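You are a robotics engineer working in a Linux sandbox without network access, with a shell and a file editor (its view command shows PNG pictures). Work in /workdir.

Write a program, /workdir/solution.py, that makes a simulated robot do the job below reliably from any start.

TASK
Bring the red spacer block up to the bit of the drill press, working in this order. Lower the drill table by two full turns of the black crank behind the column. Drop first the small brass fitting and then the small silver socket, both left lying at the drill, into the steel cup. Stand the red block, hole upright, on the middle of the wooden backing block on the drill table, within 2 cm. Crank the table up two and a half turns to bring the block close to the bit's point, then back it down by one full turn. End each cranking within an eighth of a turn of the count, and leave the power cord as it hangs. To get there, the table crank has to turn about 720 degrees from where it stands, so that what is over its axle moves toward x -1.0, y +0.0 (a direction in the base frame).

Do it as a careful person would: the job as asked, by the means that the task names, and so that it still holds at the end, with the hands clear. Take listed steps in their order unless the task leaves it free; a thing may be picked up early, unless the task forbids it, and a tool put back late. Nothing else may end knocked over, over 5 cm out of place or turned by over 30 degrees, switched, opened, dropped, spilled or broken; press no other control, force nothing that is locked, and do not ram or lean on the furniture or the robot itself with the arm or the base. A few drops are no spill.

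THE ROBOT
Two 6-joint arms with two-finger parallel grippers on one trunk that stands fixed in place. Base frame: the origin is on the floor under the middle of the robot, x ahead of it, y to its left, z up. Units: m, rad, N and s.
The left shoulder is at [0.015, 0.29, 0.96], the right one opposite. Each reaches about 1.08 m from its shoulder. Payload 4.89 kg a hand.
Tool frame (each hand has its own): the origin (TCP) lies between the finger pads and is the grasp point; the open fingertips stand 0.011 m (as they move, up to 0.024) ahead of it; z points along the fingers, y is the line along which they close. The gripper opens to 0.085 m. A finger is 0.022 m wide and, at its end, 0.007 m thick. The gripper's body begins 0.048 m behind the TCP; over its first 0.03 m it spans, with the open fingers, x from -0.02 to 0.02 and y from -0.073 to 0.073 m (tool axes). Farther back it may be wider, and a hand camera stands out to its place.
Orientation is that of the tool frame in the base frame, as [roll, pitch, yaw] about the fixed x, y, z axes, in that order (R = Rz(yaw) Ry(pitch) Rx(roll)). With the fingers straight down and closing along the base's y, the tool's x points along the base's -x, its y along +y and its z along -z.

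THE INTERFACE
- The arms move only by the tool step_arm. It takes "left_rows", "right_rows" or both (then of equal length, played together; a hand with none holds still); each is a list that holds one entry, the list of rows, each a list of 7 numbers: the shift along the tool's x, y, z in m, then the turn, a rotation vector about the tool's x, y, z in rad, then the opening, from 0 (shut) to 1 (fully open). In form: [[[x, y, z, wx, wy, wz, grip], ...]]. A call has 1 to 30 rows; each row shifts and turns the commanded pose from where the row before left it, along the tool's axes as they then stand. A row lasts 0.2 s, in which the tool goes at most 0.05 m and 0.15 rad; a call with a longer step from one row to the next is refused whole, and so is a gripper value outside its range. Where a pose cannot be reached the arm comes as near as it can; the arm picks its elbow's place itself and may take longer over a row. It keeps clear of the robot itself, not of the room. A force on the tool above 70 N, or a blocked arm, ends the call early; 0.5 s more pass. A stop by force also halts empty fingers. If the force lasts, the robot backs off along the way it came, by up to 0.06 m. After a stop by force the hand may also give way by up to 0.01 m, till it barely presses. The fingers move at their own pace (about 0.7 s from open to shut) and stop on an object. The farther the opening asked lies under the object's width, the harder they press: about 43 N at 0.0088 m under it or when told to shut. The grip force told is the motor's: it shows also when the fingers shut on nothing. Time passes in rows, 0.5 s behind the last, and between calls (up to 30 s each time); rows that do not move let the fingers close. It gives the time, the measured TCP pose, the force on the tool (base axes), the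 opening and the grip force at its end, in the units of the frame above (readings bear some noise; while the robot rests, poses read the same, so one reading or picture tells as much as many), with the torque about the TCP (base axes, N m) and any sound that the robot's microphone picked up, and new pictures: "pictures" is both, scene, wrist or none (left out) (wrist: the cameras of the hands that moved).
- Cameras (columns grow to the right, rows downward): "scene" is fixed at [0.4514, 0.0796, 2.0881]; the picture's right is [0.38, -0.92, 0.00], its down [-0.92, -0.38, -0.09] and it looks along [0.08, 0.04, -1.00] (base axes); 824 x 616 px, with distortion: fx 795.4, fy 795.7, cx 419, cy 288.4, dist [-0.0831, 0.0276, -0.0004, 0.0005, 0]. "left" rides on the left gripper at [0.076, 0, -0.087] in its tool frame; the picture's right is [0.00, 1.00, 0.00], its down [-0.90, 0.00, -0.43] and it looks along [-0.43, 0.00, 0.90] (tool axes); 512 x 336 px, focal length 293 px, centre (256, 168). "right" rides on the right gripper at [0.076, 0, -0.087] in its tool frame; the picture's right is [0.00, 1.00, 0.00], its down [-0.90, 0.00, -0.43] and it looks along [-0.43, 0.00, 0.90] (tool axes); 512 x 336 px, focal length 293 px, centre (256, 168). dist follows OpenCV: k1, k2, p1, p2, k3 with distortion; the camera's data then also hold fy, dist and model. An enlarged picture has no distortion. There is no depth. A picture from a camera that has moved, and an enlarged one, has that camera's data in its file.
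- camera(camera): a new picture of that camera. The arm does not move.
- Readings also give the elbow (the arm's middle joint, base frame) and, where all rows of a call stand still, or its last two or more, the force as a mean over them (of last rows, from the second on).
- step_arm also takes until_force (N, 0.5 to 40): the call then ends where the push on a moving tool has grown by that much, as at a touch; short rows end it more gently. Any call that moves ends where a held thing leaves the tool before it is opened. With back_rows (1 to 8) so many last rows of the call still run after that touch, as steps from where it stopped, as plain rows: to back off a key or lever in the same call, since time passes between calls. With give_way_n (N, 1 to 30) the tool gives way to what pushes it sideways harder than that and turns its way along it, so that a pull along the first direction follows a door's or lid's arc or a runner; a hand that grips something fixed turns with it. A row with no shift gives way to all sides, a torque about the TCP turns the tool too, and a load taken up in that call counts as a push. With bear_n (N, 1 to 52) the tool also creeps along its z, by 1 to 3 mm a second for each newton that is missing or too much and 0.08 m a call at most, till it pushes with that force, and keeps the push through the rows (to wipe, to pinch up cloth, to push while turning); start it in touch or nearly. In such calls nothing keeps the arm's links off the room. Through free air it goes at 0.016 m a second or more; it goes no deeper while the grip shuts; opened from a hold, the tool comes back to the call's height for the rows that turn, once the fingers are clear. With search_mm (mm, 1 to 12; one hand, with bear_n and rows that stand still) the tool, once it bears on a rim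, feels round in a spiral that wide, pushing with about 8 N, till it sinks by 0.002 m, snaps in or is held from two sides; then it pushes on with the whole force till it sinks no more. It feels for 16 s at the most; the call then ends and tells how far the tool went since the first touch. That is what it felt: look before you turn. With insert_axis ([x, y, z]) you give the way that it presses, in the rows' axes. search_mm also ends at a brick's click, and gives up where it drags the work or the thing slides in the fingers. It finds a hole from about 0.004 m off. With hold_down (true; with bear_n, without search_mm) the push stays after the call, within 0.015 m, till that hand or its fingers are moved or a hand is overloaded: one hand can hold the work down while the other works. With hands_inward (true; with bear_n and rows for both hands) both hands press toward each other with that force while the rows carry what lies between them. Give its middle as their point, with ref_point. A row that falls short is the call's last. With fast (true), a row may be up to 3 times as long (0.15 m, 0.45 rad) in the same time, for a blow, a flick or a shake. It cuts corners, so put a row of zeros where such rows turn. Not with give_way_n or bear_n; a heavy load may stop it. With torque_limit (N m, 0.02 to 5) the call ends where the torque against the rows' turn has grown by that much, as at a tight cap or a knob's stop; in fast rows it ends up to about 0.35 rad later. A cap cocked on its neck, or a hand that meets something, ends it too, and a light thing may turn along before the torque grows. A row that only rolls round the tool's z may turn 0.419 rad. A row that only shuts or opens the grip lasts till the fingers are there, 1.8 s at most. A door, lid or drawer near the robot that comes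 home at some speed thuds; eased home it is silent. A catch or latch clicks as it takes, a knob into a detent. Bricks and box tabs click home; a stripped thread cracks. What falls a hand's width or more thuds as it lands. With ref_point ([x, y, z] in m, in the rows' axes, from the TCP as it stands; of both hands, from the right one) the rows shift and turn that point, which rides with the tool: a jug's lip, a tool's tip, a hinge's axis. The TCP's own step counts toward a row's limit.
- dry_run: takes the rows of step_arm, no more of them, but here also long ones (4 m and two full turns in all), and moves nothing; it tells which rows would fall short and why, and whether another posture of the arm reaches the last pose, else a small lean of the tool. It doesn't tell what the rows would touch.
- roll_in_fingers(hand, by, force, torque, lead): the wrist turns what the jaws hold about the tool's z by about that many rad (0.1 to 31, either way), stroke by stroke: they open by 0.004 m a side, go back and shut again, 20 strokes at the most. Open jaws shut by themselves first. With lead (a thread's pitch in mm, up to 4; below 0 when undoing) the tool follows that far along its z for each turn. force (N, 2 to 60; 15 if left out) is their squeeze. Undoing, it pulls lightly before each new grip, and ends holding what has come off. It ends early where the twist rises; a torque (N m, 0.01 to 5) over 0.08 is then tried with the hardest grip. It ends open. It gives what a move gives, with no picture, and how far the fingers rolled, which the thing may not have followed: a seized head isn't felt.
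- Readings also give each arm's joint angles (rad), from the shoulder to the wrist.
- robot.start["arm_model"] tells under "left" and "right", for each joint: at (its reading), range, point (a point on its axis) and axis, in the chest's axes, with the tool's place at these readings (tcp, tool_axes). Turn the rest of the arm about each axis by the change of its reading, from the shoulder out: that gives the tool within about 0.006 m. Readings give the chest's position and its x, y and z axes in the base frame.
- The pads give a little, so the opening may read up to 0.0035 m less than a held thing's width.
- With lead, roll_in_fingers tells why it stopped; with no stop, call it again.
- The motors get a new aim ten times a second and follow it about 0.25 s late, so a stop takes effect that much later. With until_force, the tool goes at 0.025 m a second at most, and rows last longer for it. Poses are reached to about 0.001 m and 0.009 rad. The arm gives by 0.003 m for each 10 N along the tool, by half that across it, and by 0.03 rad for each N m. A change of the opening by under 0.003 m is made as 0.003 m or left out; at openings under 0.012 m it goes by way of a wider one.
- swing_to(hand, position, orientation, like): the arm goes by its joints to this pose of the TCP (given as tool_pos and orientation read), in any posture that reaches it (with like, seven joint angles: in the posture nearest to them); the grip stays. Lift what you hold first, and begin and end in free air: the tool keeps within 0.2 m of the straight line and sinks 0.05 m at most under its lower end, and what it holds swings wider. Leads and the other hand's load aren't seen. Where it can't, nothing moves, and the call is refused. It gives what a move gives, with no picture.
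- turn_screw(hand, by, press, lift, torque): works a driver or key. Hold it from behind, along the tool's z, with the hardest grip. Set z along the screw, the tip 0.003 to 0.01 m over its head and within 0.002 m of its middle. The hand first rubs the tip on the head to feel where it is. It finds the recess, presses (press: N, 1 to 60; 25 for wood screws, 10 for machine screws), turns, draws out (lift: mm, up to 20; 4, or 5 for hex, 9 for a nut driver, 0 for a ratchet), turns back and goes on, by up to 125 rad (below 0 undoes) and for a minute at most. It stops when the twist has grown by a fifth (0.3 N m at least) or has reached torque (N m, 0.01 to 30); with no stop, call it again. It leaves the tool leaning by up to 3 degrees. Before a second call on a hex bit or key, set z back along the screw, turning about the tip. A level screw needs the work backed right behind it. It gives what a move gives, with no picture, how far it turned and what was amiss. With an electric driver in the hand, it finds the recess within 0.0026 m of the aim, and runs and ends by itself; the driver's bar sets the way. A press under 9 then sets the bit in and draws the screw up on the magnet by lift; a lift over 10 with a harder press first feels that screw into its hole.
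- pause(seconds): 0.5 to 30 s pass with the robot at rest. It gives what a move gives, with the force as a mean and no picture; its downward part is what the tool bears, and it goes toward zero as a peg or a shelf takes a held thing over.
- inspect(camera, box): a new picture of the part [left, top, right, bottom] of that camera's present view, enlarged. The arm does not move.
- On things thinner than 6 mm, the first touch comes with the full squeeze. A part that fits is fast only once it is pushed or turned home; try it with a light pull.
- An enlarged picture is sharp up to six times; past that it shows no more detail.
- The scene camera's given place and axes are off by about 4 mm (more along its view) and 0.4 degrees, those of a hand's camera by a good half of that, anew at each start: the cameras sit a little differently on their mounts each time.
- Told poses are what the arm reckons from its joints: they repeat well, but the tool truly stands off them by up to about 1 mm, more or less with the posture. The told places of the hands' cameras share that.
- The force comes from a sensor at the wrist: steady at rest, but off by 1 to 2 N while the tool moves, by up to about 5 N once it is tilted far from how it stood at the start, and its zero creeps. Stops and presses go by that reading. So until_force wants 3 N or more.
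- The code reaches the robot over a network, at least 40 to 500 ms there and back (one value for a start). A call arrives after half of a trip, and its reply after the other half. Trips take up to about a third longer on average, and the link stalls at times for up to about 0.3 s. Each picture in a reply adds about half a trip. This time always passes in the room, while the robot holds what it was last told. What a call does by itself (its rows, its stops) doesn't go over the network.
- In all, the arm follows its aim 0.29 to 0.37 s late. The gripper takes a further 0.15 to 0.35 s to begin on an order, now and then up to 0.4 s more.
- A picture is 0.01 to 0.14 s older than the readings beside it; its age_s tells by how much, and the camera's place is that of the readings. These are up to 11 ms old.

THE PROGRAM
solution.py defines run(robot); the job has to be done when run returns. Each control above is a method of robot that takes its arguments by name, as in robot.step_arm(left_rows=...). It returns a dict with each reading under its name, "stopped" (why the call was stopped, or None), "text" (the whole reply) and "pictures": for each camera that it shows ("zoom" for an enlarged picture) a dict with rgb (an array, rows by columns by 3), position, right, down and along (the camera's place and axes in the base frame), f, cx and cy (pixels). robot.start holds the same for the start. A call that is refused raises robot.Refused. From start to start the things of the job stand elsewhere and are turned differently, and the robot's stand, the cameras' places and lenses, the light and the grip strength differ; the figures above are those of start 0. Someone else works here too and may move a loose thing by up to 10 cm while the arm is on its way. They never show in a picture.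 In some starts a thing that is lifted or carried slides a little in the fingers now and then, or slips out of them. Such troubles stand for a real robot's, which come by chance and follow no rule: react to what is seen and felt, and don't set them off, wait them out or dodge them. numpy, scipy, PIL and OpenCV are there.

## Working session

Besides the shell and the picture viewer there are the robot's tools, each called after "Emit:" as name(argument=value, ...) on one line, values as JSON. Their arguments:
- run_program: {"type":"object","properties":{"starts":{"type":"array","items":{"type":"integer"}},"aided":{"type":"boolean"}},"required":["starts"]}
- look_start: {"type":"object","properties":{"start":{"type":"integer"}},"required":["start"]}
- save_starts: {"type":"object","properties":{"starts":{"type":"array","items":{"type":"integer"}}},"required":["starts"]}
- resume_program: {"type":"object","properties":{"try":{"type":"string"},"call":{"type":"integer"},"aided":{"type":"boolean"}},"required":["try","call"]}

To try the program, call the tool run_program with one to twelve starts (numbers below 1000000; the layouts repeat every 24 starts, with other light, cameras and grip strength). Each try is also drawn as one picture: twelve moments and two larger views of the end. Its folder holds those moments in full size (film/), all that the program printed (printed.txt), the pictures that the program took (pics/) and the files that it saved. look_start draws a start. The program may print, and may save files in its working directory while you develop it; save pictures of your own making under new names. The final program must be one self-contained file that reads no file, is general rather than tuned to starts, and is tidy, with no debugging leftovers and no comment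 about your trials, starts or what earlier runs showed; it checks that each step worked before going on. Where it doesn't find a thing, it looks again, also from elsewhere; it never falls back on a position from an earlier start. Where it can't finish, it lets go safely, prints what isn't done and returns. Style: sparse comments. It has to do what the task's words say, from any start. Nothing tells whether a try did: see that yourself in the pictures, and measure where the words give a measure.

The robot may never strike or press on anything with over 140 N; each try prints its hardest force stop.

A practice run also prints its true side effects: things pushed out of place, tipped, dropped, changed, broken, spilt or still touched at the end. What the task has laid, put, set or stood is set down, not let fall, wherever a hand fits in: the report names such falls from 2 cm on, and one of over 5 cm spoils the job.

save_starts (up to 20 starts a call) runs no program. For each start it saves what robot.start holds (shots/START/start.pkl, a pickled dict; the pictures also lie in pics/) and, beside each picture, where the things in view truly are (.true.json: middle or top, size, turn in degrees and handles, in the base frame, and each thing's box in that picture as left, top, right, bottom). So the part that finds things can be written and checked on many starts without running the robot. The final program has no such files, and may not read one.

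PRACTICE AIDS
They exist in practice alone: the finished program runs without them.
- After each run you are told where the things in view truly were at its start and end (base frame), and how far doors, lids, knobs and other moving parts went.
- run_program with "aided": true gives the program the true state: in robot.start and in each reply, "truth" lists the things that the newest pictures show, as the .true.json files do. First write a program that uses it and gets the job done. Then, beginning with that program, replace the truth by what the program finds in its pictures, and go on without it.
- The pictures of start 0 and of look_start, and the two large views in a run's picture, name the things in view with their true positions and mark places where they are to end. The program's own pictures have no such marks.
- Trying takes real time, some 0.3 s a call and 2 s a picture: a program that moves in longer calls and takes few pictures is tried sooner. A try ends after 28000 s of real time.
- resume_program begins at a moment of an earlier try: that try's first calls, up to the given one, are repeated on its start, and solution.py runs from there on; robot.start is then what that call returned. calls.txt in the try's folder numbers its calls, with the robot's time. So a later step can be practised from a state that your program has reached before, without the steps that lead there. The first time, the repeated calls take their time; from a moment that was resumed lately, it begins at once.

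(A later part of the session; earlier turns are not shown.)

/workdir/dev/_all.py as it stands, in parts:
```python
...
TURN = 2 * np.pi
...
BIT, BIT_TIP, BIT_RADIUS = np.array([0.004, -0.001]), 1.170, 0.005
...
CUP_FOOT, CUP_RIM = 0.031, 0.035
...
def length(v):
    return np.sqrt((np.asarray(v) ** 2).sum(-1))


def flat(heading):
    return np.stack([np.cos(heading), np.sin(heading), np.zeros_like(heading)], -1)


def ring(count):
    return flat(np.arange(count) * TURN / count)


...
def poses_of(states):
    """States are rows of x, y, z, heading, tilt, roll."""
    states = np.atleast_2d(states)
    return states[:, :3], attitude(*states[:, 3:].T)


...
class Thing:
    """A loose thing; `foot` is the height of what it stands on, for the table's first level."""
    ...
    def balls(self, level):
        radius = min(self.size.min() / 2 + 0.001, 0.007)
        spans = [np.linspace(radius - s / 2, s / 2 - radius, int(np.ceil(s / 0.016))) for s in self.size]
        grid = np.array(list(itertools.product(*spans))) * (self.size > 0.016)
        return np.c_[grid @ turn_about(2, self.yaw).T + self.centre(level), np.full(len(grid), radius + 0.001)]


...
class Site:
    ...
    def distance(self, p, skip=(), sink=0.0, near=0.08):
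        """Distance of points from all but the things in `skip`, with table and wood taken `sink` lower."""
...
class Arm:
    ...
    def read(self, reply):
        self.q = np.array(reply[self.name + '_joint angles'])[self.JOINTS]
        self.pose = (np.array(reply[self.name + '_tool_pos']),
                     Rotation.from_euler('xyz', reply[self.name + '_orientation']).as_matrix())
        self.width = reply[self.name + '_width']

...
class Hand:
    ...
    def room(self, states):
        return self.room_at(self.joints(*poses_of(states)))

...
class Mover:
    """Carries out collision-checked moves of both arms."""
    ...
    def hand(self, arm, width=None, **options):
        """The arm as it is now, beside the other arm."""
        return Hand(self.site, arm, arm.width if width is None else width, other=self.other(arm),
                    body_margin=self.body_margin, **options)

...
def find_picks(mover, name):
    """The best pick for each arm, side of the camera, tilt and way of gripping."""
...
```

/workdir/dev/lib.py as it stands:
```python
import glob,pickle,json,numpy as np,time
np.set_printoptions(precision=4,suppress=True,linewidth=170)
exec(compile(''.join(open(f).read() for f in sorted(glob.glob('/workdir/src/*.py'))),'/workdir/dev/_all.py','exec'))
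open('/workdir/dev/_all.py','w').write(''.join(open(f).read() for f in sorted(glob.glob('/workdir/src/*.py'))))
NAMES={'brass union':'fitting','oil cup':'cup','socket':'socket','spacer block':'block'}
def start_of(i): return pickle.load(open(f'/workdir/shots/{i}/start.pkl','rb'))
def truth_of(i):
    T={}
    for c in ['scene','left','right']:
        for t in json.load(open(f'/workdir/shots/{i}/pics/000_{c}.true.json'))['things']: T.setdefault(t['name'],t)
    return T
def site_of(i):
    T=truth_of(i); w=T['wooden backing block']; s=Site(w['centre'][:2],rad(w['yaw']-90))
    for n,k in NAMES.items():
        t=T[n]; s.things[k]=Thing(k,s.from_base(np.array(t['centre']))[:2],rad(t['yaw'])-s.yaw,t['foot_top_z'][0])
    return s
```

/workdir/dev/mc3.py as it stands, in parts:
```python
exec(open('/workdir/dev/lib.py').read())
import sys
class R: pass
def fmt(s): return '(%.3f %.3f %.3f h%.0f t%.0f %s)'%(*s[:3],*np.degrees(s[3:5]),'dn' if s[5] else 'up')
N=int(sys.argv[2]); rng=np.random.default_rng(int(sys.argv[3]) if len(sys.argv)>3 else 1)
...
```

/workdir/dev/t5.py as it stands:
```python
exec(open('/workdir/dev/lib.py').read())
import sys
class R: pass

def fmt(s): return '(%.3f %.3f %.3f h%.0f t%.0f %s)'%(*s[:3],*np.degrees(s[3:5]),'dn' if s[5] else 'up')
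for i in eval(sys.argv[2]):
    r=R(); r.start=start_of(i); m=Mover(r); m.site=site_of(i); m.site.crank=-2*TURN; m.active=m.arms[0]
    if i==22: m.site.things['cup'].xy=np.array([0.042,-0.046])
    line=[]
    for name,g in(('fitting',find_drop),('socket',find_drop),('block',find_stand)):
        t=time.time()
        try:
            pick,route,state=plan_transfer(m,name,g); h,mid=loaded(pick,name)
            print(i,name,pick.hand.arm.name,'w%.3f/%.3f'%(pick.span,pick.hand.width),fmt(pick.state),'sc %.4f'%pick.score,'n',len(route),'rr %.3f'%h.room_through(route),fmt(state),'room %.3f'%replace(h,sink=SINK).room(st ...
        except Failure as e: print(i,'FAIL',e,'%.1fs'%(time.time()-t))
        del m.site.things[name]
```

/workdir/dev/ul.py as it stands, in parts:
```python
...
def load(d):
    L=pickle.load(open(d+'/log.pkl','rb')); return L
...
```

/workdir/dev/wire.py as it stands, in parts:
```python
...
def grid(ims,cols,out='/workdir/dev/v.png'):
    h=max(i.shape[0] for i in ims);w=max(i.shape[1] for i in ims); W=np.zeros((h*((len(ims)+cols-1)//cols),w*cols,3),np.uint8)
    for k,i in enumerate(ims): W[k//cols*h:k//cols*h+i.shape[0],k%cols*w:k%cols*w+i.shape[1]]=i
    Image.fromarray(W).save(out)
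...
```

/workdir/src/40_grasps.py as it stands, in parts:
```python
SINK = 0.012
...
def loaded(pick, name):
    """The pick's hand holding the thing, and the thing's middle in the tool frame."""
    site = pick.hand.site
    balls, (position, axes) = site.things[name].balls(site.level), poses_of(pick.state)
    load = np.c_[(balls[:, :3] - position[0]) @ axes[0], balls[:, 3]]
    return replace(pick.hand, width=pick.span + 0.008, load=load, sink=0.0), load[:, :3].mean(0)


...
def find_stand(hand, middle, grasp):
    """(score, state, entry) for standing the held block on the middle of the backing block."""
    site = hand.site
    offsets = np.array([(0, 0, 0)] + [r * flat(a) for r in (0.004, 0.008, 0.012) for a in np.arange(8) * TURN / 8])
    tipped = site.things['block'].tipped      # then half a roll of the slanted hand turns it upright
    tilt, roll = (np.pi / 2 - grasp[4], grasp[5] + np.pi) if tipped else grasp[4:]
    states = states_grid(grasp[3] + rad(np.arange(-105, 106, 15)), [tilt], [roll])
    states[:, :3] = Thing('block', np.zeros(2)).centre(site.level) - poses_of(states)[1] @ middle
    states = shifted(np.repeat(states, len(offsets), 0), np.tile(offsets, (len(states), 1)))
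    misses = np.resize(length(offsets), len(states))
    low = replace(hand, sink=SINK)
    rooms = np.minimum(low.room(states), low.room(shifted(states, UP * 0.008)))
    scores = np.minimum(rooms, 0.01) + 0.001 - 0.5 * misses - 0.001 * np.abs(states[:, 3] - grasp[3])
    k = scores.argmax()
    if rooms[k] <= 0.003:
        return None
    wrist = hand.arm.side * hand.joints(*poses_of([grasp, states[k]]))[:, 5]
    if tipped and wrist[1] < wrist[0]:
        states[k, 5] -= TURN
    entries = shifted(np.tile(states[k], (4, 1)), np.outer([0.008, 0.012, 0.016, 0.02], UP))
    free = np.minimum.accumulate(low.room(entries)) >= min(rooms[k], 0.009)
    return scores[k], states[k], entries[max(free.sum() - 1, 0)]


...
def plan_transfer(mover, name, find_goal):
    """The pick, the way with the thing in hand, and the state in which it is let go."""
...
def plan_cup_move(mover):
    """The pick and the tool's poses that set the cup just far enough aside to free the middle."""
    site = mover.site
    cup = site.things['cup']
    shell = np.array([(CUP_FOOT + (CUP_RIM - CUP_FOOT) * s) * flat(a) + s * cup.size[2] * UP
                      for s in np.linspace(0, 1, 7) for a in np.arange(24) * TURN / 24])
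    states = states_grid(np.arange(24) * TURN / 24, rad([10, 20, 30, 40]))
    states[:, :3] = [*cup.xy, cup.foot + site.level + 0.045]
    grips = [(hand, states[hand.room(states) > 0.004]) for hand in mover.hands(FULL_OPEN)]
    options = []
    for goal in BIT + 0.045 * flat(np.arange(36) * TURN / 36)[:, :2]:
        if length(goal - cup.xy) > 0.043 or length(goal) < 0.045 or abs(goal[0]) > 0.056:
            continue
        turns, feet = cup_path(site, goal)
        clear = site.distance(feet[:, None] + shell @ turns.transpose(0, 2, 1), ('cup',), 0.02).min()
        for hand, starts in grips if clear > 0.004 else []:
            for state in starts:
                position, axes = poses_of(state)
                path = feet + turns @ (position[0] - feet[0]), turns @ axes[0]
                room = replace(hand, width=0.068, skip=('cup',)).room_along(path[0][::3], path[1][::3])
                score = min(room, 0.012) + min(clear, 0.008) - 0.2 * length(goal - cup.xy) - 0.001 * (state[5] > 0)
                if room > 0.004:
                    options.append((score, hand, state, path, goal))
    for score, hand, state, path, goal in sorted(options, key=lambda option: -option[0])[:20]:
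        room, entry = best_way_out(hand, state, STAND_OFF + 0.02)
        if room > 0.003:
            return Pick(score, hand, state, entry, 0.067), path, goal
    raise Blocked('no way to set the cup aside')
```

View /workdir/runs/016_start310/film.png

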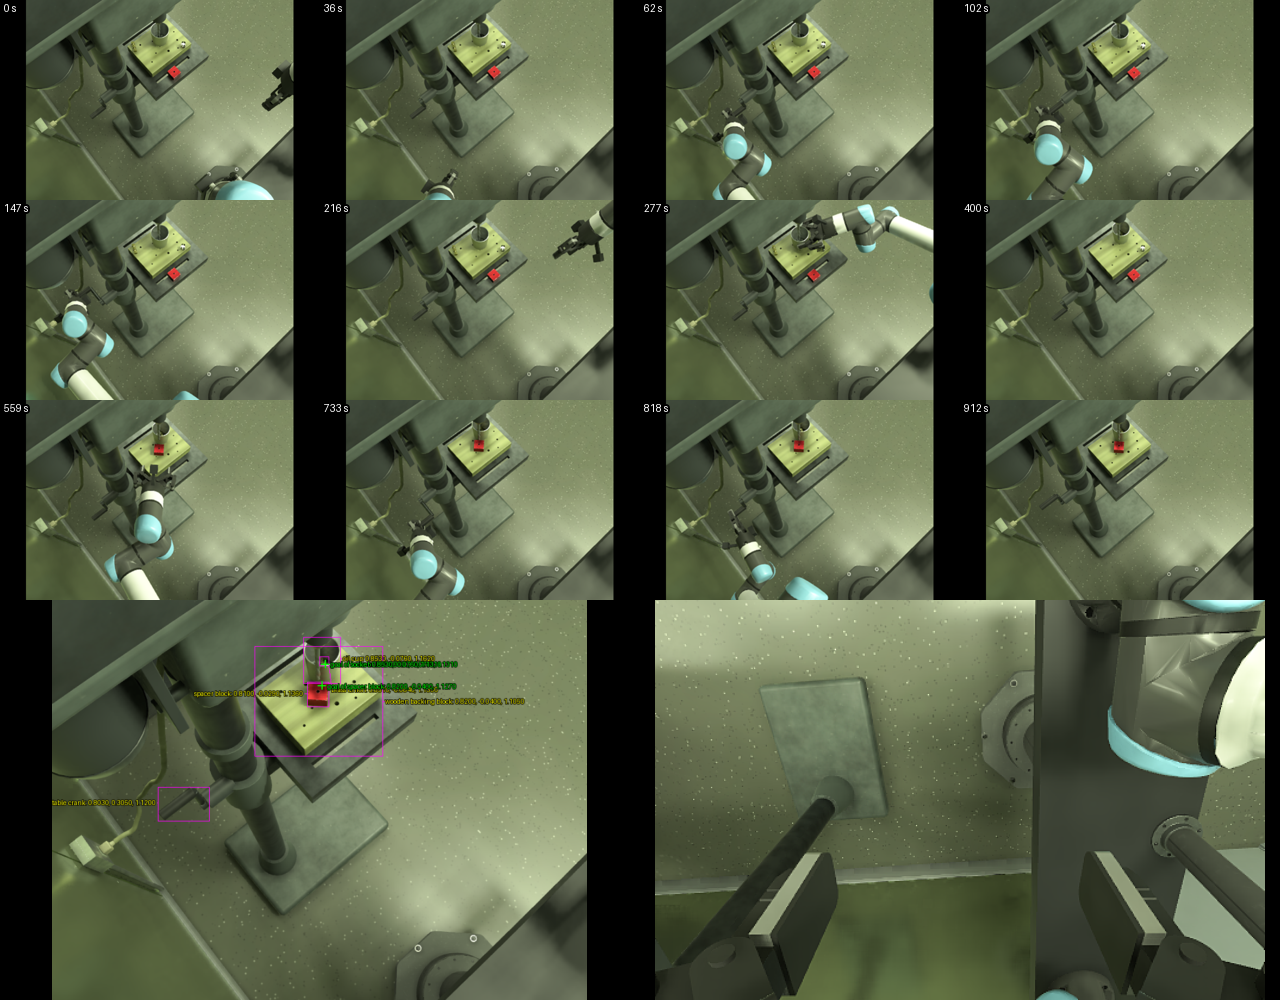

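```bash
cd /workdir && cat > dev/v24.py <<'E'
import sys,pickle; sys.path.insert(0,'/workdir/dev')
from wire import grid
import numpy as np,cv2
ims=[]
for d in sys.argv[1:]:
    L=pickle.load(open(f'/workdir/runs/{d}/log.pkl','rb')); T,_=pickle.load(open(f'/workdir/runs/{d}/text.pkl','rb'))
    k=[i for i,l in enumerate(L) if l['label']=='confirm' and abs(l['width']-0.022)<0.003][-1]
    print(d,[(T[j][0],T[j][2].get(L[k]['arm']+'_width'),[x for x in T[j][2]['text'].splitlines() if 'sound' in x.lower() or 'thud' in x]) for j in range(L[k]['call'],L[k]['call']+3)])
    for l in (L[k],L[k+2],L[k+3]):
        im=l['picture']['rgb'].copy(); cv2.putText(im,f'{d} {l["label"]}',(3,12),0,0.45,(255,255,0)); ims.append(im)
grid(ims,3)
E
python3 dev/v24.py 016_start307 016_start310; cat dev/o1.txt dev/o2.txt
```

```text
016_start307 [('step_arm', 0.0235, []), ('step_arm', 0.0316, []), ('step_arm', 0.0316, [])]
016_start310 [('step_arm', 0.0236, []), ('step_arm', 0.0324, []), ('step_arm', 0.0324, [])]
```

View /workdir/dev/v.png

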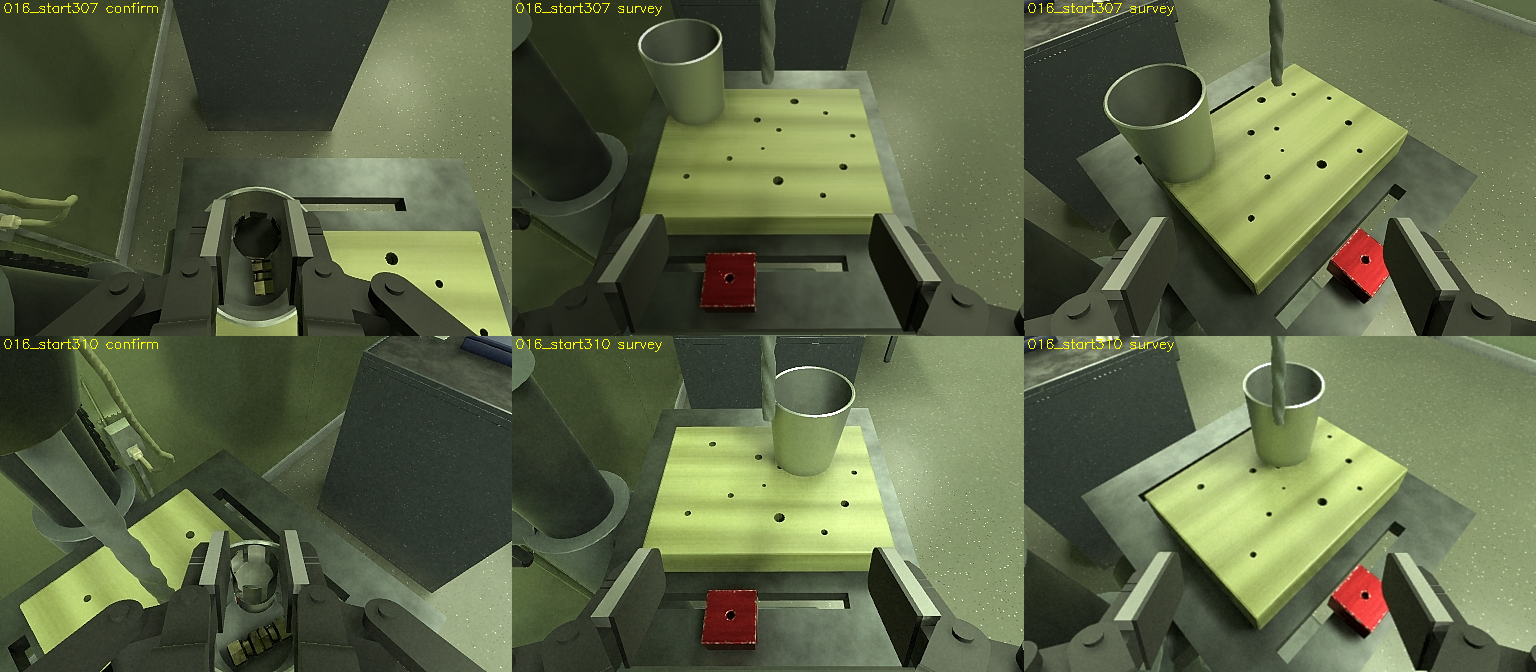

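```bash
cd /workdir && sleep 570; cat dev/o1.txt dev/o2.txt
```

```text
21 f [ 9.3  6.5  7.5 -9.7] s [10.5  6.5  8.1 -3.8] b [10.8  7.  11.  -3.5]
3 f [ -4.7   1.    7.3 -11.5] s [10.   6.4  7.5 -7.5] b [ 10.    7.    8.7 -11.9]
22 f [  6.4   6.5   7.7 -10.9] s [10.3  6.6 10.4 -4.8] b [11.   5.   5.4 -5.6]
17 f [  7.7   5.8   7.3 -11.4] s [ 9.8  7.   8.4 -4.4] b [10.8  7.  11.  -4.1]
0 f [ 9.3  6.5  7.3 -5.7] s [10.5  6.8  8.4 -4.8] b [10.8  7.  11.  -4.4]
1 f [ 9.8  6.2  7.3 -6.8] s [10.5  6.4  8.1 -5.7] b [10.8  7.  11.  -4. ]
4 f [ 9.1  4.5  7.5 -9.3] s [10.8  6.  10.2 -3.9] b [10.3  7.   9.4 -7. ]
6 f [ 9.8  6.5  7.7 -9.2] s [10.   6.8  7.5 -5.2] b [ 9.5  7.   8.5 -9.5]
```

```bash
cd /workdir && sleep 570; cat dev/o1.txt; echo; cat dev/o2.txt
```

```text
21 f [ 9.3  6.5  7.5 -9.7] s [10.5  6.5  8.1 -3.8] b [10.8  7.  11.  -3.5]
3 f [ -4.7   1.    7.3 -11.5] s [10.   6.4  7.5 -7.5] b [ 10.    7.    8.7 -11.9]
22 f [  6.4   6.5   7.7 -10.9] s [10.3  6.6 10.4 -4.8] b [11.   5.   5.4 -5.6]
17 f [  7.7   5.8   7.3 -11.4] s [ 9.8  7.   8.4 -4.4] b [10.8  7.  11.  -4.1]
18 f [  7.1   5.7   7.3 -11. ] s [ 9.8  7.  12.3 -5.6] b [10.   7.   9.4 -9.8]
5 f [ 8.   5.3  7.3 -9.2] s [10.5  6.4  8.1 -4.1] b [10.8  7.  11.  -3.3]
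9 f [ 9.   6.5  8.  -8.7] s [11.   7.   7.5 -5.4] b [ 10.    7.    9.9 -12.2]
11 f [ 8.   6.5  8.  -8.6] s [10.8  7.   7.1 -3.6] b [10.8  7.  11.  -3.3]

0 f [ 9.3  6.5  7.3 -5.7] s [10.5  6.8  8.4 -4.8] b [10.8  7.  11.  -4.4]
1 f [ 9.8  6.2  7.3 -6.8] s [10.5  6.4  8.1 -5.7] b [10.8  7.  11.  -4. ]
4 f [ 9.1  4.5  7.5 -9.3] s [10.8  6.  10.2 -3.9] b [10.3  7.   9.4 -7. ]
6 f [ 9.8  6.5  7.7 -9.2] s [10.   6.8  7.5 -5.2] b [ 9.5  7.   8.5 -9.5]
7 f [ 9.8  6.5  7.3 -4.4] s [ 9.8  6.1  8.  -4.2] b [10.8  7.  10.  -3.4]
10 f [ 7.2  6.5  6.9 -7.7] s [  9.5   5.    8.3 -10.2] b [10.8  7.   9.6 -6. ]
12 f [ 9.8  5.9  7.3 -9.6] s [10.8  6.5  7.4 -4.9] b [  9.5   7.    9.  -11.8]
13 f [ 9.5  6.5  7.7 -5.5] s [10.5  7.   8.2 -5.6] b [10.3  7.   9.7 -6.6]
14 f [10.   5.6  7.9 -7.9] s [10.8  6.7  8.7 -4.8] b [10.   7.   9.  -8.3]
```

```bash
cd /workdir && python3 - <<'E'
def sub(f,a,b):
    s=open(f).read(); assert s.count(a)==1,(f,a,s.count(a)); open(f,'w').write(s.replace(a,b))
f='src/40_grasps.py'
sub(f,"""    for goal in BIT + 0.045 * flat(np.arange(36) * TURN / 36)[:, :2]:
        if length""","""    for radius, way in itertools.product((0.045, 0.051), ring(36)):
        goal = BIT + radius * way[:2]
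        if length""")
sub(f,"""                score = min(room, 0.012) + min(clear, 0.008) - 0.2 * length(goal - cup.xy) - 0.001 * (state[5] > 0)
""","""                score = (min(room, 0.012) + min(clear, 0.008) + 0.4 * radius - 0.2 * length(goal - cup.xy)
                         - 0.001 * (state[5] > 0))
""")
E
cat > dev/t10.py <<'E'
exec(open('/workdir/dev/lib.py').read())
class R: pass
def fmt(s): return '(%.3f %.3f %.3f h%.0f t%.0f %s)'%(*s[:3],*np.degrees(s[3:5]),'dn' if s[5] else 'up')
rng=np.random.default_rng(0)
for n in range(4):
    r=R(); r.start=start_of(22); m=Mover(r); s=m.site=site_of(22); s.crank=-2*TURN; m.active=m.arms[0]
    c=s.things['cup']; c0=c.xy.copy(); c.xy=c.xy+rng.normal(size=2)*0.0013
    t=time.time(); p,path,goal=plan_cup_move(m); print(p.hand.arm.name,fmt(p.state),goal,'moved %.3f'%length(goal-c0),'%.1fs'%(time.time()-t)); c.xy=goal
    del s.things['fitting'],s.things['socket']
    pick,route,state=plan_transfer(m,'block',find_stand); h,mid=loaded(pick,'block'); print('   block',pick.hand.arm.name,fmt(state),(state[:3]+poses_of(state)[1][0]@mid)[:2],'room %.3f'%replace(h,sink=SINK).room(state)[0])
E
OMP_NUM_THREADS=1 python3 dev/t10.py; sleep 200; tail -n 4 dev/o1.txt dev/o2.txt; pgrep -f mc3.py
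```

```text
right (0.016 -0.016 1.146 h60 t20 up) [ 0.0295 -0.0452] moved 0.032 5.1s
   block left (-0.014 0.014 1.131 h315 t45 dn) [-0.0085  0.0085] room 0.010
right (0.017 -0.016 1.146 h60 t20 up) [ 0.0295 -0.0452] moved 0.032 3.5s
   block left (-0.014 0.014 1.131 h315 t45 dn) [-0.0085  0.0085] room 0.010
right (0.015 -0.016 1.146 h60 t20 up) [ 0.0295 -0.0452] moved 0.032 4.8s
   block left (-0.014 0.014 1.131 h315 t45 dn) [-0.0085  0.0085] room 0.010
right (0.018 -0.015 1.146 h60 t20 up) [ 0.0295 -0.0452] moved 0.032 4.4s
   block left (-0.014 0.014 1.131 h315 t45 dn) [-0.0085  0.0085] room 0.010
==> dev/o1.txt <==
9 f [ 9.   6.5  8.  -8.7] s [11.   7.   7.5 -5.4] b [ 10.    7.    9.9 -12.2]
11 f [ 8.   6.5  8.  -8.6] s [10.8  7.   7.1 -3.6] b [10.8  7.  11.  -3.3]
2 f [ 6.2  6.5  8.7 -8.5] s [10.5  7.   8.  -3.9] b [10.8  7.  11.  -3.4]
8 f [  9.5   6.3   8.  -15.3] s [10.5  6.2  8.1 -8.3] b [10.8  7.  11.  -6.2]

==> dev/o2.txt <==
13 f [ 9.5  6.5  7.7 -5.5] s [10.5  7.   8.2 -5.6] b [10.3  7.   9.7 -6.6]
14 f [10.   5.6  7.9 -7.9] s [10.8  6.7  8.7 -4.8] b [10.   7.   9.  -8.3]
15 f [  8.3   5.9   7.7 -15.5] s [10.   6.1  7.5 -9.4] b [ 10.    7.    9.5 -13.7]
19 f [ 9.3  5.3  7.3 -7. ] s [10.3  7.   7.  -3.9] b [10.8  7.  11.  -3.3]
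6023
6025
```

```bash
cd /workdir && sed -i 's/scores = np.minimum(rooms, 0.01) + 0.001 - 0.5 \* misses/scores = np.minimum(rooms, 0.008) + 0.003 - 0.5 * misses/' src/40_grasps.py && grep -n "0.5 \* misses" src/40_grasps.py && OMP_NUM_THREADS=1 python3 dev/t10.py; while pgrep -f mc3.py >/dev/null; do sleep 5; done; grep -c FAIL dev/o1.txt dev/o2.txt; tail -n 2 dev/o1.txt dev/o2.txt
```

```text
124:    scores = np.minimum(rooms, 0.008) + 0.003 - 0.5 * misses - 0.001 * np.abs(states[:, 3] - grasp[3])
right (0.016 -0.016 1.146 h60 t20 up) [ 0.0295 -0.0452] moved 0.032 5.4s
   block left (-0.010 0.013 1.131 h300 t45 dn) [-0.0057  0.0057] room 0.007
right (0.017 -0.016 1.146 h60 t20 up) [ 0.0295 -0.0452] moved 0.032 3.8s
   block left (-0.010 0.013 1.131 h300 t45 dn) [-0.0057  0.0057] room 0.007
right (0.015 -0.016 1.146 h60 t20 up) [ 0.0295 -0.0452] moved 0.032 4.9s
   block left (-0.010 0.013 1.131 h300 t45 dn) [-0.0057  0.0057] room 0.007
right (0.018 -0.015 1.146 h60 t20 up) [ 0.0295 -0.0452] moved 0.032 4.6s
   block left (-0.010 0.013 1.131 h300 t45 dn) [-0.0057  0.0057] room 0.007
dev/o1.txt:0
dev/o2.txt:0
==> dev/o1.txt <==
23 f [  4.8   4.5   7.7 -13.1] s [ 9.3  7.   8.4 -5.4] b [10.8  7.  11.  -5.8]
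16 f [  6.3   6.2   7.7 -16.8] s [10.5  6.3  7.9 -5.6] b [10.8  7.  11.  -4.6]

==> dev/o2.txt <==
19 f [ 9.3  5.3  7.3 -7. ] s [10.3  7.   7.  -3.9] b [10.8  7.  11.  -3.3]
20 f [ 10.    6.5   8.  -10.2] s [10.5  6.1  8.  -7.8] b [10.8  7.  11.  -6.3]
```

```bash
cd /workdir && (OMP_NUM_THREADS=1 python3 dev/mc3.py "[3,3,3]" 7 5 > dev/o1.txt 2>&1 & OMP_NUM_THREADS=1 python3 dev/t5.py "(1,)" "range(24)" > dev/o2.txt 2>&1; wait); cat dev/o1.txt; grep -E "block|FAIL" dev/o2.txt
```

```text
3 f [-0.8  0.9  7.1 -8.9] s [10.   7.   8.4 -8. ] b [ 10.3   6.2   6.6 -11.4]
3 f [ 0.3  1.5  8.  -9.4] s [10.   7.   8.  -5.6] b [ 10.3   6.1   6.6 -10.4]
3 2 FAIL no way to move the fitting {'wood': (array([0., 0.]), 0.0), 'fitting': (array([ 0.0332, -0.0219]), np.float64(-0.11312612599432359)), 'cup': (array([0.0372, 0.0544]), np.float64(1.041680458228679)), 'socket': (array([-0.0191, -0.0273]), np.float64(-0.13769849104651008)), 'block': (array([-0.122 ,  0.0302]), np.float64(1.5522433905456317))}
3 f [ -4.6   1.2   7.7 -12.1] s [10.3  7.   8.  -3.6] b [10.   6.5  6.9 -9.4]
0 block left w0.040/0.062 (-0.134 0.029 1.092 h360 t40 up) sc 0.0108 n 4 rr 0.007 (-0.009 0.000 1.130 h360 t40 up) room 0.011 2.3s
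1 block left w0.040/0.062 (-0.134 0.029 1.092 h360 t40 up) sc 0.0108 n 4 rr 0.007 (-0.009 0.000 1.130 h360 t40 up) room 0.011 3.7s
2 block left w0.040/0.062 (-0.134 0.029 1.092 h360 t40 up) sc 0.0108 n 4 rr 0.007 (-0.009 0.000 1.130 h360 t40 up) room 0.011 3.3s
3 block left w0.040/0.062 (-0.133 0.029 1.093 h360 t45 dn) sc 0.0100 n 4 rr 0.007 (-0.006 -0.006 1.131 h405 t45 dn) room 0.008 9.6s
4 block left w0.040/0.062 (-0.134 0.029 1.092 h360 t40 up) sc 0.0108 n 4 rr 0.007 (-0.008 -0.004 1.130 h390 t40 up) room 0.011 3.8s
5 block left w0.040/0.062 (-0.134 0.029 1.092 h360 t40 up) sc 0.0108 n 4 rr 0.007 (-0.009 0.000 1.130 h360 t40 up) room 0.011 3.7s
6 block left w0.040/0.062 (-0.133 0.029 1.093 h360 t45 dn) sc 0.0100 n 4 rr 0.007 (-0.010 -0.013 1.131 h420 t45 dn) room 0.008 9.5s
7 block left w0.040/0.062 (-0.134 0.029 1.092 h360 t40 up) sc 0.0108 n 4 rr 0.007 (-0.009 0.000 1.130 h360 t40 up) room 0.011 3.3s
8 block left w0.040/0.062 (-0.134 0.029 1.092 h360 t40 up) sc 0.0108 n 4 rr 0.007 (-0.009 0.000 1.130 h360 t40 up) room 0.011 3.9s
9 block left w0.040/0.062 (-0.133 0.029 1.093 h360 t45 dn) sc 0.0100 n 4 rr 0.007 (-0.006 -0.006 1.131 h405 t45 dn) room 0.009 4.9s
10 block left w0.040/0.062 (-0.134 0.029 1.092 h360 t40 up) sc 0.0108 n 4 rr 0.006 (-0.010 -0.007 1.130 h390 t40 up) room 0.007 4.4s
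11 block left w0.040/0.062 (-0.134 0.029 1.092 h360 t40 up) sc 0.0108 n 4 rr 0.007 (-0.009 0.000 1.130 h360 t40 up) room 0.011 2.3s
12 block left w0.040/0.062 (-0.133 0.029 1.093 h360 t45 dn) sc 0.0100 n 4 rr 0.007 (-0.007 -0.010 1.131 h420 t45 dn) room 0.008 5.1s
13 block left w0.040/0.062 (-0.134 0.029 1.092 h360 t40 up) sc 0.0108 n 4 rr 0.007 (-0.009 0.000 1.130 h360 t40 up) room 0.010 3.4s
14 block right w0.040/0.062 (-0.133 0.029 1.093 h360 t45 dn) sc 0.0095 n 4 rr 0.007 (-0.012 -0.012 1.131 h405 t45 dn) room 0.010 7.5s
15 block left w0.040/0.062 (-0.133 0.029 1.093 h360 t45 dn) sc 0.0100 n 4 rr 0.007 (-0.012 -0.012 1.131 h405 t45 dn) room 0.009 7.0s
16 block left w0.040/0.062 (-0.134 0.029 1.092 h360 t40 up) sc 0.0108 n 4 rr 0.007 (-0.009 0.000 1.130 h360 t40 up) room 0.011 2.6s
17 block left w0.040/0.062 (-0.134 0.029 1.092 h360 t40 up) sc 0.0108 n 4 rr 0.007 (-0.009 0.000 1.130 h360 t40 up) room 0.011 3.2s
18 block right w0.040/0.062 (-0.134 0.029 1.092 h360 t40 up) sc 0.0103 n 4 rr 0.007 (-0.008 0.004 1.130 h330 t40 up) room 0.007 6.2s
19 block left w0.040/0.062 (-0.134 0.029 1.092 h360 t40 up) sc 0.0108 n 4 rr 0.007 (-0.009 0.000 1.130 h360 t40 up) room 0.011 2.2s
20 block left w0.040/0.062 (-0.134 0.029 1.092 h360 t40 up) sc 0.0108 n 4 rr 0.007 (-0.009 0.000 1.130 h360 t40 up) room 0.011 2.3s
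21 block left w0.040/0.062 (-0.134 0.029 1.092 h360 t40 up) sc 0.0108 n 4 rr 0.007 (-0.009 0.000 1.130 h360 t40 up) room 0.011 2.7s
22 block right w0.040/0.062 (-0.134 0.029 1.092 h360 t40 up) sc 0.0103 n 4 rr 0.007 (-0.010 0.007 1.130 h330 t40 up) room 0.009 6.4s
23 block right w0.040/0.062 (-0.134 0.029 1.092 h360 t40 up) sc 0.0103 n 4 rr 0.007 (-0.009 0.000 1.130 h360 t40 up) room 0.011 2.4s
```

```bash
cd /workdir && cat dev/mc.py; cat > dev/t11.py <<'E'
exec(open('/workdir/dev/lib.py').read())
for i in range(24):
    s=site_of(i); T=s.things; st=start_of(i)
    print(i,s.origin[:2],round(np.degrees(s.yaw)),'cup',T['cup'].xy,'fit',T['fitting'].xy,round(np.degrees(T['fitting'].yaw)),'sock',T['socket'].xy,'blk',T['block'].xy,'d %.3f'%length(T['fitting'].xy-T['socket'].xy),np.round(st['chest position'],2))
E
python3 dev/t11.py
```

```text
exec(open('/workdir/dev/lib.py').read())
import sys
class R: pass
name,seed,n=sys.argv[1],int(sys.argv[2]),int(sys.argv[3]); rng=np.random.default_rng(seed); out=[]
tip=name=='tipped'; name='block' if tip else name
for it in range(n):
    i=int(rng.integers(24)); r=R(); r.start=start_of(i); m=Mover(r); m.site=s=site_of(i); m.active=m.arms[0]; s.crank=-2*TURN
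    if i==22: s.things['cup'].xy=np.array([0.033,-0.036])
    for k in {'fitting':[],'socket':['fitting'],'block':['fitting','socket']}[name]: del s.things[k]
    old=s.things[name]
    for _ in range(1000):
        xy=old.xy+rng.uniform(0.02,0.1)*flat(np.array(rng.uniform(0,TURN)))[:2]
        t=Thing(name,xy,rng.uniform(0,TURN),float(foot_at(xy)),tip)
        if (xy<TABLE_LOW+0.012).any() or (xy>TABLE_HIGH-0.012).any(): continue
        if t.foot==WOOD_TOP and (np.abs(xy)>np.array([0.074,0.099])).any(): continue
        b=t.balls(s.level)
        if (s.distance(b[:,:3],(name,),0.0 if t.foot==TABLE_TOP and 0 else 0.012)-b[:,3]).min()>0.0 and length(xy-s.things['cup'].xy)>0.04: break
    s.things[name]=t; t0=time.time()
    try: p,route,st=plan_transfer(m,name,find_stand if name=='block' else find_drop); res='ok'
    except Failure: res='nopick' if not find_picks(m,name) else 'noway'
    out.append((i,t,res,time.time()-t0))
    if res!='ok': print(i,res,(xy*1000).round(),'yaw %.0f'%np.degrees(t.yaw),'wood' if t.foot==WOOD_TOP else 'table','cup',(s.things['cup'].xy*1000).round(),flush=True)
print(name,sum(o[2]=='ok' for o in out),'/',n,'time',np.percentile([o[3] for o in out],[50,100]))
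0 [ 0.72 -0.04] 0 cup [0.052 0.075] fit [ 0.    -0.004] 158 sock [-0.056 -0.059] blk [-0.125  0.029] d 0.078 [-0.   -0.    0.96]
1 [ 0.67 -0.04] 0 cup [0.052 0.075] fit [ 0.005 -0.065] -173 sock [-0.068  0.034] blk [-0.125  0.029] d 0.123 [-0.    0.    0.96]
2 [ 0.82 -0.04] 0 cup [0.052 0.075] fit [-0.027  0.007] -11 sock [-0.013  0.05 ] blk [-0.125  0.029] d 0.045 [0.   0.   0.96]
3 [0.82 0.01] 0 cup [0.037 0.051] fit [ 0.033 -0.02 ] -2 sock [-0.02  -0.027] blk [-0.125  0.029] d 0.053 [-0.   -0.    0.96]
4 [ 0.77 -0.04] 0 cup [0.027 0.066] fit [ 0.01  -0.016] 54 sock [-0.05   0.004] blk [-0.125  0.029] d 0.063 [ 0.   -0.    0.96]
5 [0.77 0.06] 0 cup [0.052 0.075] fit [ 0.071 -0.01 ] -89 sock [-0.067  0.049] blk [-0.125  0.029] d 0.150 [ 0.   -0.    0.96]
6 [0.72 0.01] 0 cup [0.019 0.052] fit [-0.007 -0.055] 37 sock [-0.055  0.02 ] blk [-0.125  0.029] d 0.089 [-0.   -0.    0.96]
7 [ 0.87 -0.04] 0 cup [0.041 0.065] fit [-0.058  0.065] 152 sock [-0.034 -0.035] blk [-0.125  0.029] d 0.103 [-0.   -0.    0.96]
8 [ 0.67 -0.04] 0 cup [0.052 0.075] fit [-0.053  0.061] 49 sock [-0.027 -0.066] blk [-0.125  0.029] d 0.130 [0.   0.   0.96]
9 [0.72 0.01] 0 cup [0.014 0.067] fit [ 0.053 -0.007] 79 sock [-0.029 -0.065] blk [-0.125  0.029] d 0.100 [-0.   -0.    0.96]
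10 [ 0.72 -0.04] 0 cup [0.049 0.03 ] fit [-0.03   0.011] -121 sock [ 0.015 -0.049] blk [-0.125  0.029] d 0.075 [-0.    0.    0.96]
11 [ 0.87 -0.04] 0 cup [0.052 0.075] fit [ 0.053 -0.012] 83 sock [-0.049 -0.048] blk [-0.125  0.029] d 0.108 [-0.   -0.    0.96]
12 [0.72 0.01] 0 cup [0.016 0.058] fit [-0.056 -0.039] 40 sock [-0.055  0.02 ] blk [-0.125  0.029] d 0.059 [-0.    0.    0.96]
13 [ 0.77 -0.04] 0 cup [0.049 0.055] fit [-0.035  0.068] 6 sock [-0.024 -0.04 ] blk [-0.125  0.029] d 0.109 [ 0.   -0.    0.96]
14 [ 0.82 -0.04] 0 cup [0.036 0.043] fit [-0.05   0.085] -180 sock [-0.055  0.02 ] blk [-0.125  0.029] d 0.065 [-0.   -0.    0.96]
15 [ 0.72 -0.04] 0 cup [0.033 0.045] fit [-0.067  0.035] 62 sock [-0.062 -0.026] blk [-0.125  0.029] d 0.061 [-0.   -0.    0.96]
16 [0.502 0.94 ] 45 cup [0.046 0.07 ] fit [ 0.0566 -0.017 ] -106 sock [-0.0672 -0.0035] blk [-0.1252  0.029 ] d 0.124 [-0.    0.    0.96]
17 [ 0.77 -0.04] 0 cup [0.052 0.075] fit [-0.029 -0.007] -73 sock [ 0.022 -0.036] blk [-0.125  0.029] d 0.059 [0.   0.   0.96]
18 [ 0.67 -0.04] 0 cup [ 0.041 -0.05 ] fit [-0.053 -0.032] 33 sock [-0.034 -0.077] blk [-0.125  0.029] d 0.049 [-0.    0.    0.96]
19 [ 0.87 -0.04] 0 cup [0.052 0.075] fit [-0.052  0.06 ] -51 sock [-0.061 -0.043] blk [-0.125  0.029] d 0.103 [-0.    0.    0.96]
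20 [ 0.67 -0.04] 0 cup [0.052 0.075] fit [0.015 0.004] -171 sock [ 0.026 -0.073] blk [-0.125  0.029] d 0.078 [ 0.   -0.    0.96]
21 [ 0.77 -0.04] 0 cup [0.052 0.075] fit [ 0.057 -0.047] -134 sock [-0.03   0.024] blk [-0.125  0.029] d 0.112 [0.   0.   0.96]
22 [ 0.82 -0.04] 0 cup [ 0.016 -0.016] fit [0.057 0.086] 158 sock [-0.068 -0.068] blk [-0.125  0.029] d 0.198 [-0.    0.    0.96]
23 [ 0.481 -0.538] -45 cup [0.0516 0.0757] fit [-0.0134  0.0092] 62 sock [-0.0205 -0.046 ] blk [-0.1252  0.029 ] d 0.056 [-0.   -0.    0.96]
```

```bash
cd /workdir && cat > dev/mc4.py <<'E'
exec(open('/workdir/dev/lib.py').read())
import sys
class R: pass
def layout(seed):
    rng=np.random.default_rng(seed)
    i=int(rng.integers(24)); r=R(); r.start=start_of(i); m=Mover(r); m.site=s=site_of(i); m.active=m.arms[0]; s.crank=-2*TURN
    u=rng.random()
    cup=np.array([0.052,0.075]) if u<0.3 else rng.uniform((0.01,0.03),(0.052,0.075)) if u<0.6 else rng.uniform((-0.05,-0.07),(0.052,0.075))
    while abs(length(cup-BIT)-CUP_RIM)<0.008: cup=rng.uniform((-0.05,-0.07),(0.052,0.075))
    s.things['cup'].xy=cup; del s.things['fitting'],s.things['socket']
    for name in('socket','fitting'):
        while True:
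            t=Thing(name,rng.uniform((-0.069,-0.088),(0.069,0.088)),rng.uniform(0,TURN)); b=t.balls(s.level)
            if (s.distance(b[:,:3],('wood',),0.012)-b[:,3]).min()>0.012 and length(t.xy-cup)>0.04: break
        s.things[name]=t
    return i,m
if __name__=='__main__':
  bad=0; seeds=eval(sys.argv[1])
  for seed in seeds:
    i,m=layout(seed); s=m.site; desc={k[0]:(t.xy*1000).round().astype(int).tolist()+[round(np.degrees(t.yaw))%180]*(k=='fitting') for k,t in s.things.items() if k not in('wood','block')}; fails=[]
    if length(s.things['cup'].xy)<0.042:
        try: p,path,goal=plan_cup_move(m); s.things['cup'].xy=goal; desc['to']=(1000*goal).round().tolist()
        except Blocked as e: fails.append('cup'); s.things['cup'].xy=np.array([0.052,0.075])
    for name,g in(('fitting',find_drop),('socket',find_drop),('block',find_stand)):
        if fails==['cup']: break
        try: pick,route,state=plan_transfer(m,name,g); m.active=pick.hand.arm
        except Blocked as e: fails.append(name+(':nopick' if not find_picks(m,name) else ':noway'))
        del s.things[name]
    if fails: bad+=1; print(seed,'stand',i,desc,fails,flush=True)
  print('bad',bad,'of',len(seeds))
E
(OMP_NUM_THREADS=1 nohup python3 dev/mc4.py "range(0,80)" > dev/o1.txt 2>&1 &) ; (OMP_NUM_THREADS=1 nohup python3 dev/mc4.py "range(80,160)" > dev/o2.txt 2>&1 &); sleep 575; cat dev/o1.txt dev/o2.txt
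```

```text
5 stand 16 {'c': [-44, -14], 's': [-13, -80], 'f': [69, 27, 84]} ['fitting:nopick', 'block:noway']
12 stand 14 {'c': [-31, -44], 's': [-53, 70], 'f': [-69, 7, 38]} ['block:noway']
87 stand 14 {'c': [5, 3], 's': [-69, -80], 'f': [63, -30, 33], 'to': [19.0, 41.0]} ['block:noway']
90 stand 15 {'c': [3, -9], 's': [27, -66], 'f': [-51, 59, 3]} ['cup']
95 stand 10 {'c': [-8, -1], 's': [-47, 49], 'f': [44, 10, 96], 'to': [-46.0, -10.0]} ['block:noway']
96 stand 19 {'c': [6, 1], 's': [64, 72], 'f': [43, -55, 49]} ['cup']
98 stand 8 {'c': [-43, -28], 's': [23, 12], 'f': [-13, 80, 134]} ['block:noway']
105 stand 6 {'c': [-40, 3], 's': [-14, -52], 'f': [40, 41, 38], 'to': [-46.0, 8.0]} ['block:noway']
108 stand 0 {'c': [-38, -19], 's': [54, -10], 'f': [-52, 88, 67]} ['block:noway']
```

```bash
cd /workdir && timeout 3000 bash -c 'while pgrep -f "python3 dev/mc4.p[y]" >/dev/null; do sleep 5; done'; cat dev/o1.txt dev/o2.txt
```

```text
5 stand 16 {'c': [-44, -14], 's': [-13, -80], 'f': [69, 27, 84]} ['fitting:nopick', 'block:noway']
12 stand 14 {'c': [-31, -44], 's': [-53, 70], 'f': [-69, 7, 38]} ['block:noway']
87 stand 14 {'c': [5, 3], 's': [-69, -80], 'f': [63, -30, 33], 'to': [19.0, 41.0]} ['block:noway']
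90 stand 15 {'c': [3, -9], 's': [27, -66], 'f': [-51, 59, 3]} ['cup']
95 stand 10 {'c': [-8, -1], 's': [-47, 49], 'f': [44, 10, 96], 'to': [-46.0, -10.0]} ['block:noway']
96 stand 19 {'c': [6, 1], 's': [64, 72], 'f': [43, -55, 49]} ['cup']
98 stand 8 {'c': [-43, -28], 's': [23, 12], 'f': [-13, 80, 134]} ['block:noway']
105 stand 6 {'c': [-40, 3], 's': [-14, -52], 'f': [40, 41, 38], 'to': [-46.0, 8.0]} ['block:noway']
108 stand 0 {'c': [-38, -19], 's': [54, -10], 'f': [-52, 88, 67]} ['block:noway']
```

```bash
cd /workdir; pgrep -af mc4; cat dev/o1.txt dev/o2.txt
```

```text
5 stand 16 {'c': [-44, -14], 's': [-13, -80], 'f': [69, 27, 84]} ['fitting:nopick', 'block:noway']
12 stand 14 {'c': [-31, -44], 's': [-53, 70], 'f': [-69, 7, 38]} ['block:noway']
34 stand 1 {'c': [-1, 44], 's': [53, 70], 'f': [36, -57, 133]} ['socket:nopick', 'block:noway']
37 stand 3 {'c': [-43, 32], 's': [-60, -56], 'f': [48, 35, 88]} ['block:noway']
47 stand 2 {'c': [-3, -55], 's': [64, -32], 'f': [35, 52, 19]} ['socket:nopick']
51 stand 9 {'c': [21, 40], 's': [39, -50], 'f': [32, -14, 177]} ['block:noway']
55 stand 23 {'c': [-28, -37], 's': [-1, 45], 'f': [62, -76, 177]} ['block:noway']
58 stand 12 {'c': [-25, -40], 's': [48, -63], 'f': [61, 68, 162]} ['block:noway']
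59 stand 18 {'c': [-38, -15], 's': [65, -70], 'f': [1, 53, 37], 'to': [-44.0, -18.0]} ['block:noway']
63 stand 10 {'c': [-30, -45], 's': [68, -1], 'f': [39, -21, 137]} ['fitting:nopick', 'block:noway']
64 stand 12 {'c': [13, 44], 's': [49, -73], 'f': [-62, 81, 21]} ['block:noway']
66 stand 22 {'c': [-43, 21], 's': [40, 5], 'f': [32, -48, 120]} ['block:noway']
68 stand 11 {'c': [19, 21], 's': [-46, 44], 'f': [6, -33, 1]} ['cup']
87 stand 14 {'c': [5, 3], 's': [-69, -80], 'f': [63, -30, 33], 'to': [19.0, 41.0]} ['block:noway']
90 stand 15 {'c': [3, -9], 's': [27, -66], 'f': [-51, 59, 3]} ['cup']
95 stand 10 {'c': [-8, -1], 's': [-47, 49], 'f': [44, 10, 96], 'to': [-46.0, -10.0]} ['block:noway']
96 stand 19 {'c': [6, 1], 's': [64, 72], 'f': [43, -55, 49]} ['cup']
98 stand 8 {'c': [-43, -28], 's': [23, 12], 'f': [-13, 80, 134]} ['block:noway']
105 stand 6 {'c': [-40, 3], 's': [-14, -52], 'f': [40, 41, 38], 'to': [-46.0, 8.0]} ['block:noway']
108 stand 0 {'c': [-38, -19], 's': [54, -10], 'f': [-52, 88, 67]} ['block:noway']
118 stand 9 {'c': [-22, -39], 's': [59, -11], 'f': [-59, 53, 65]} ['block:noway']
131 stand 11 {'c': [4, -48], 's': [-58, 85], 'f': [11, 24, 137]} ['block:noway']
```

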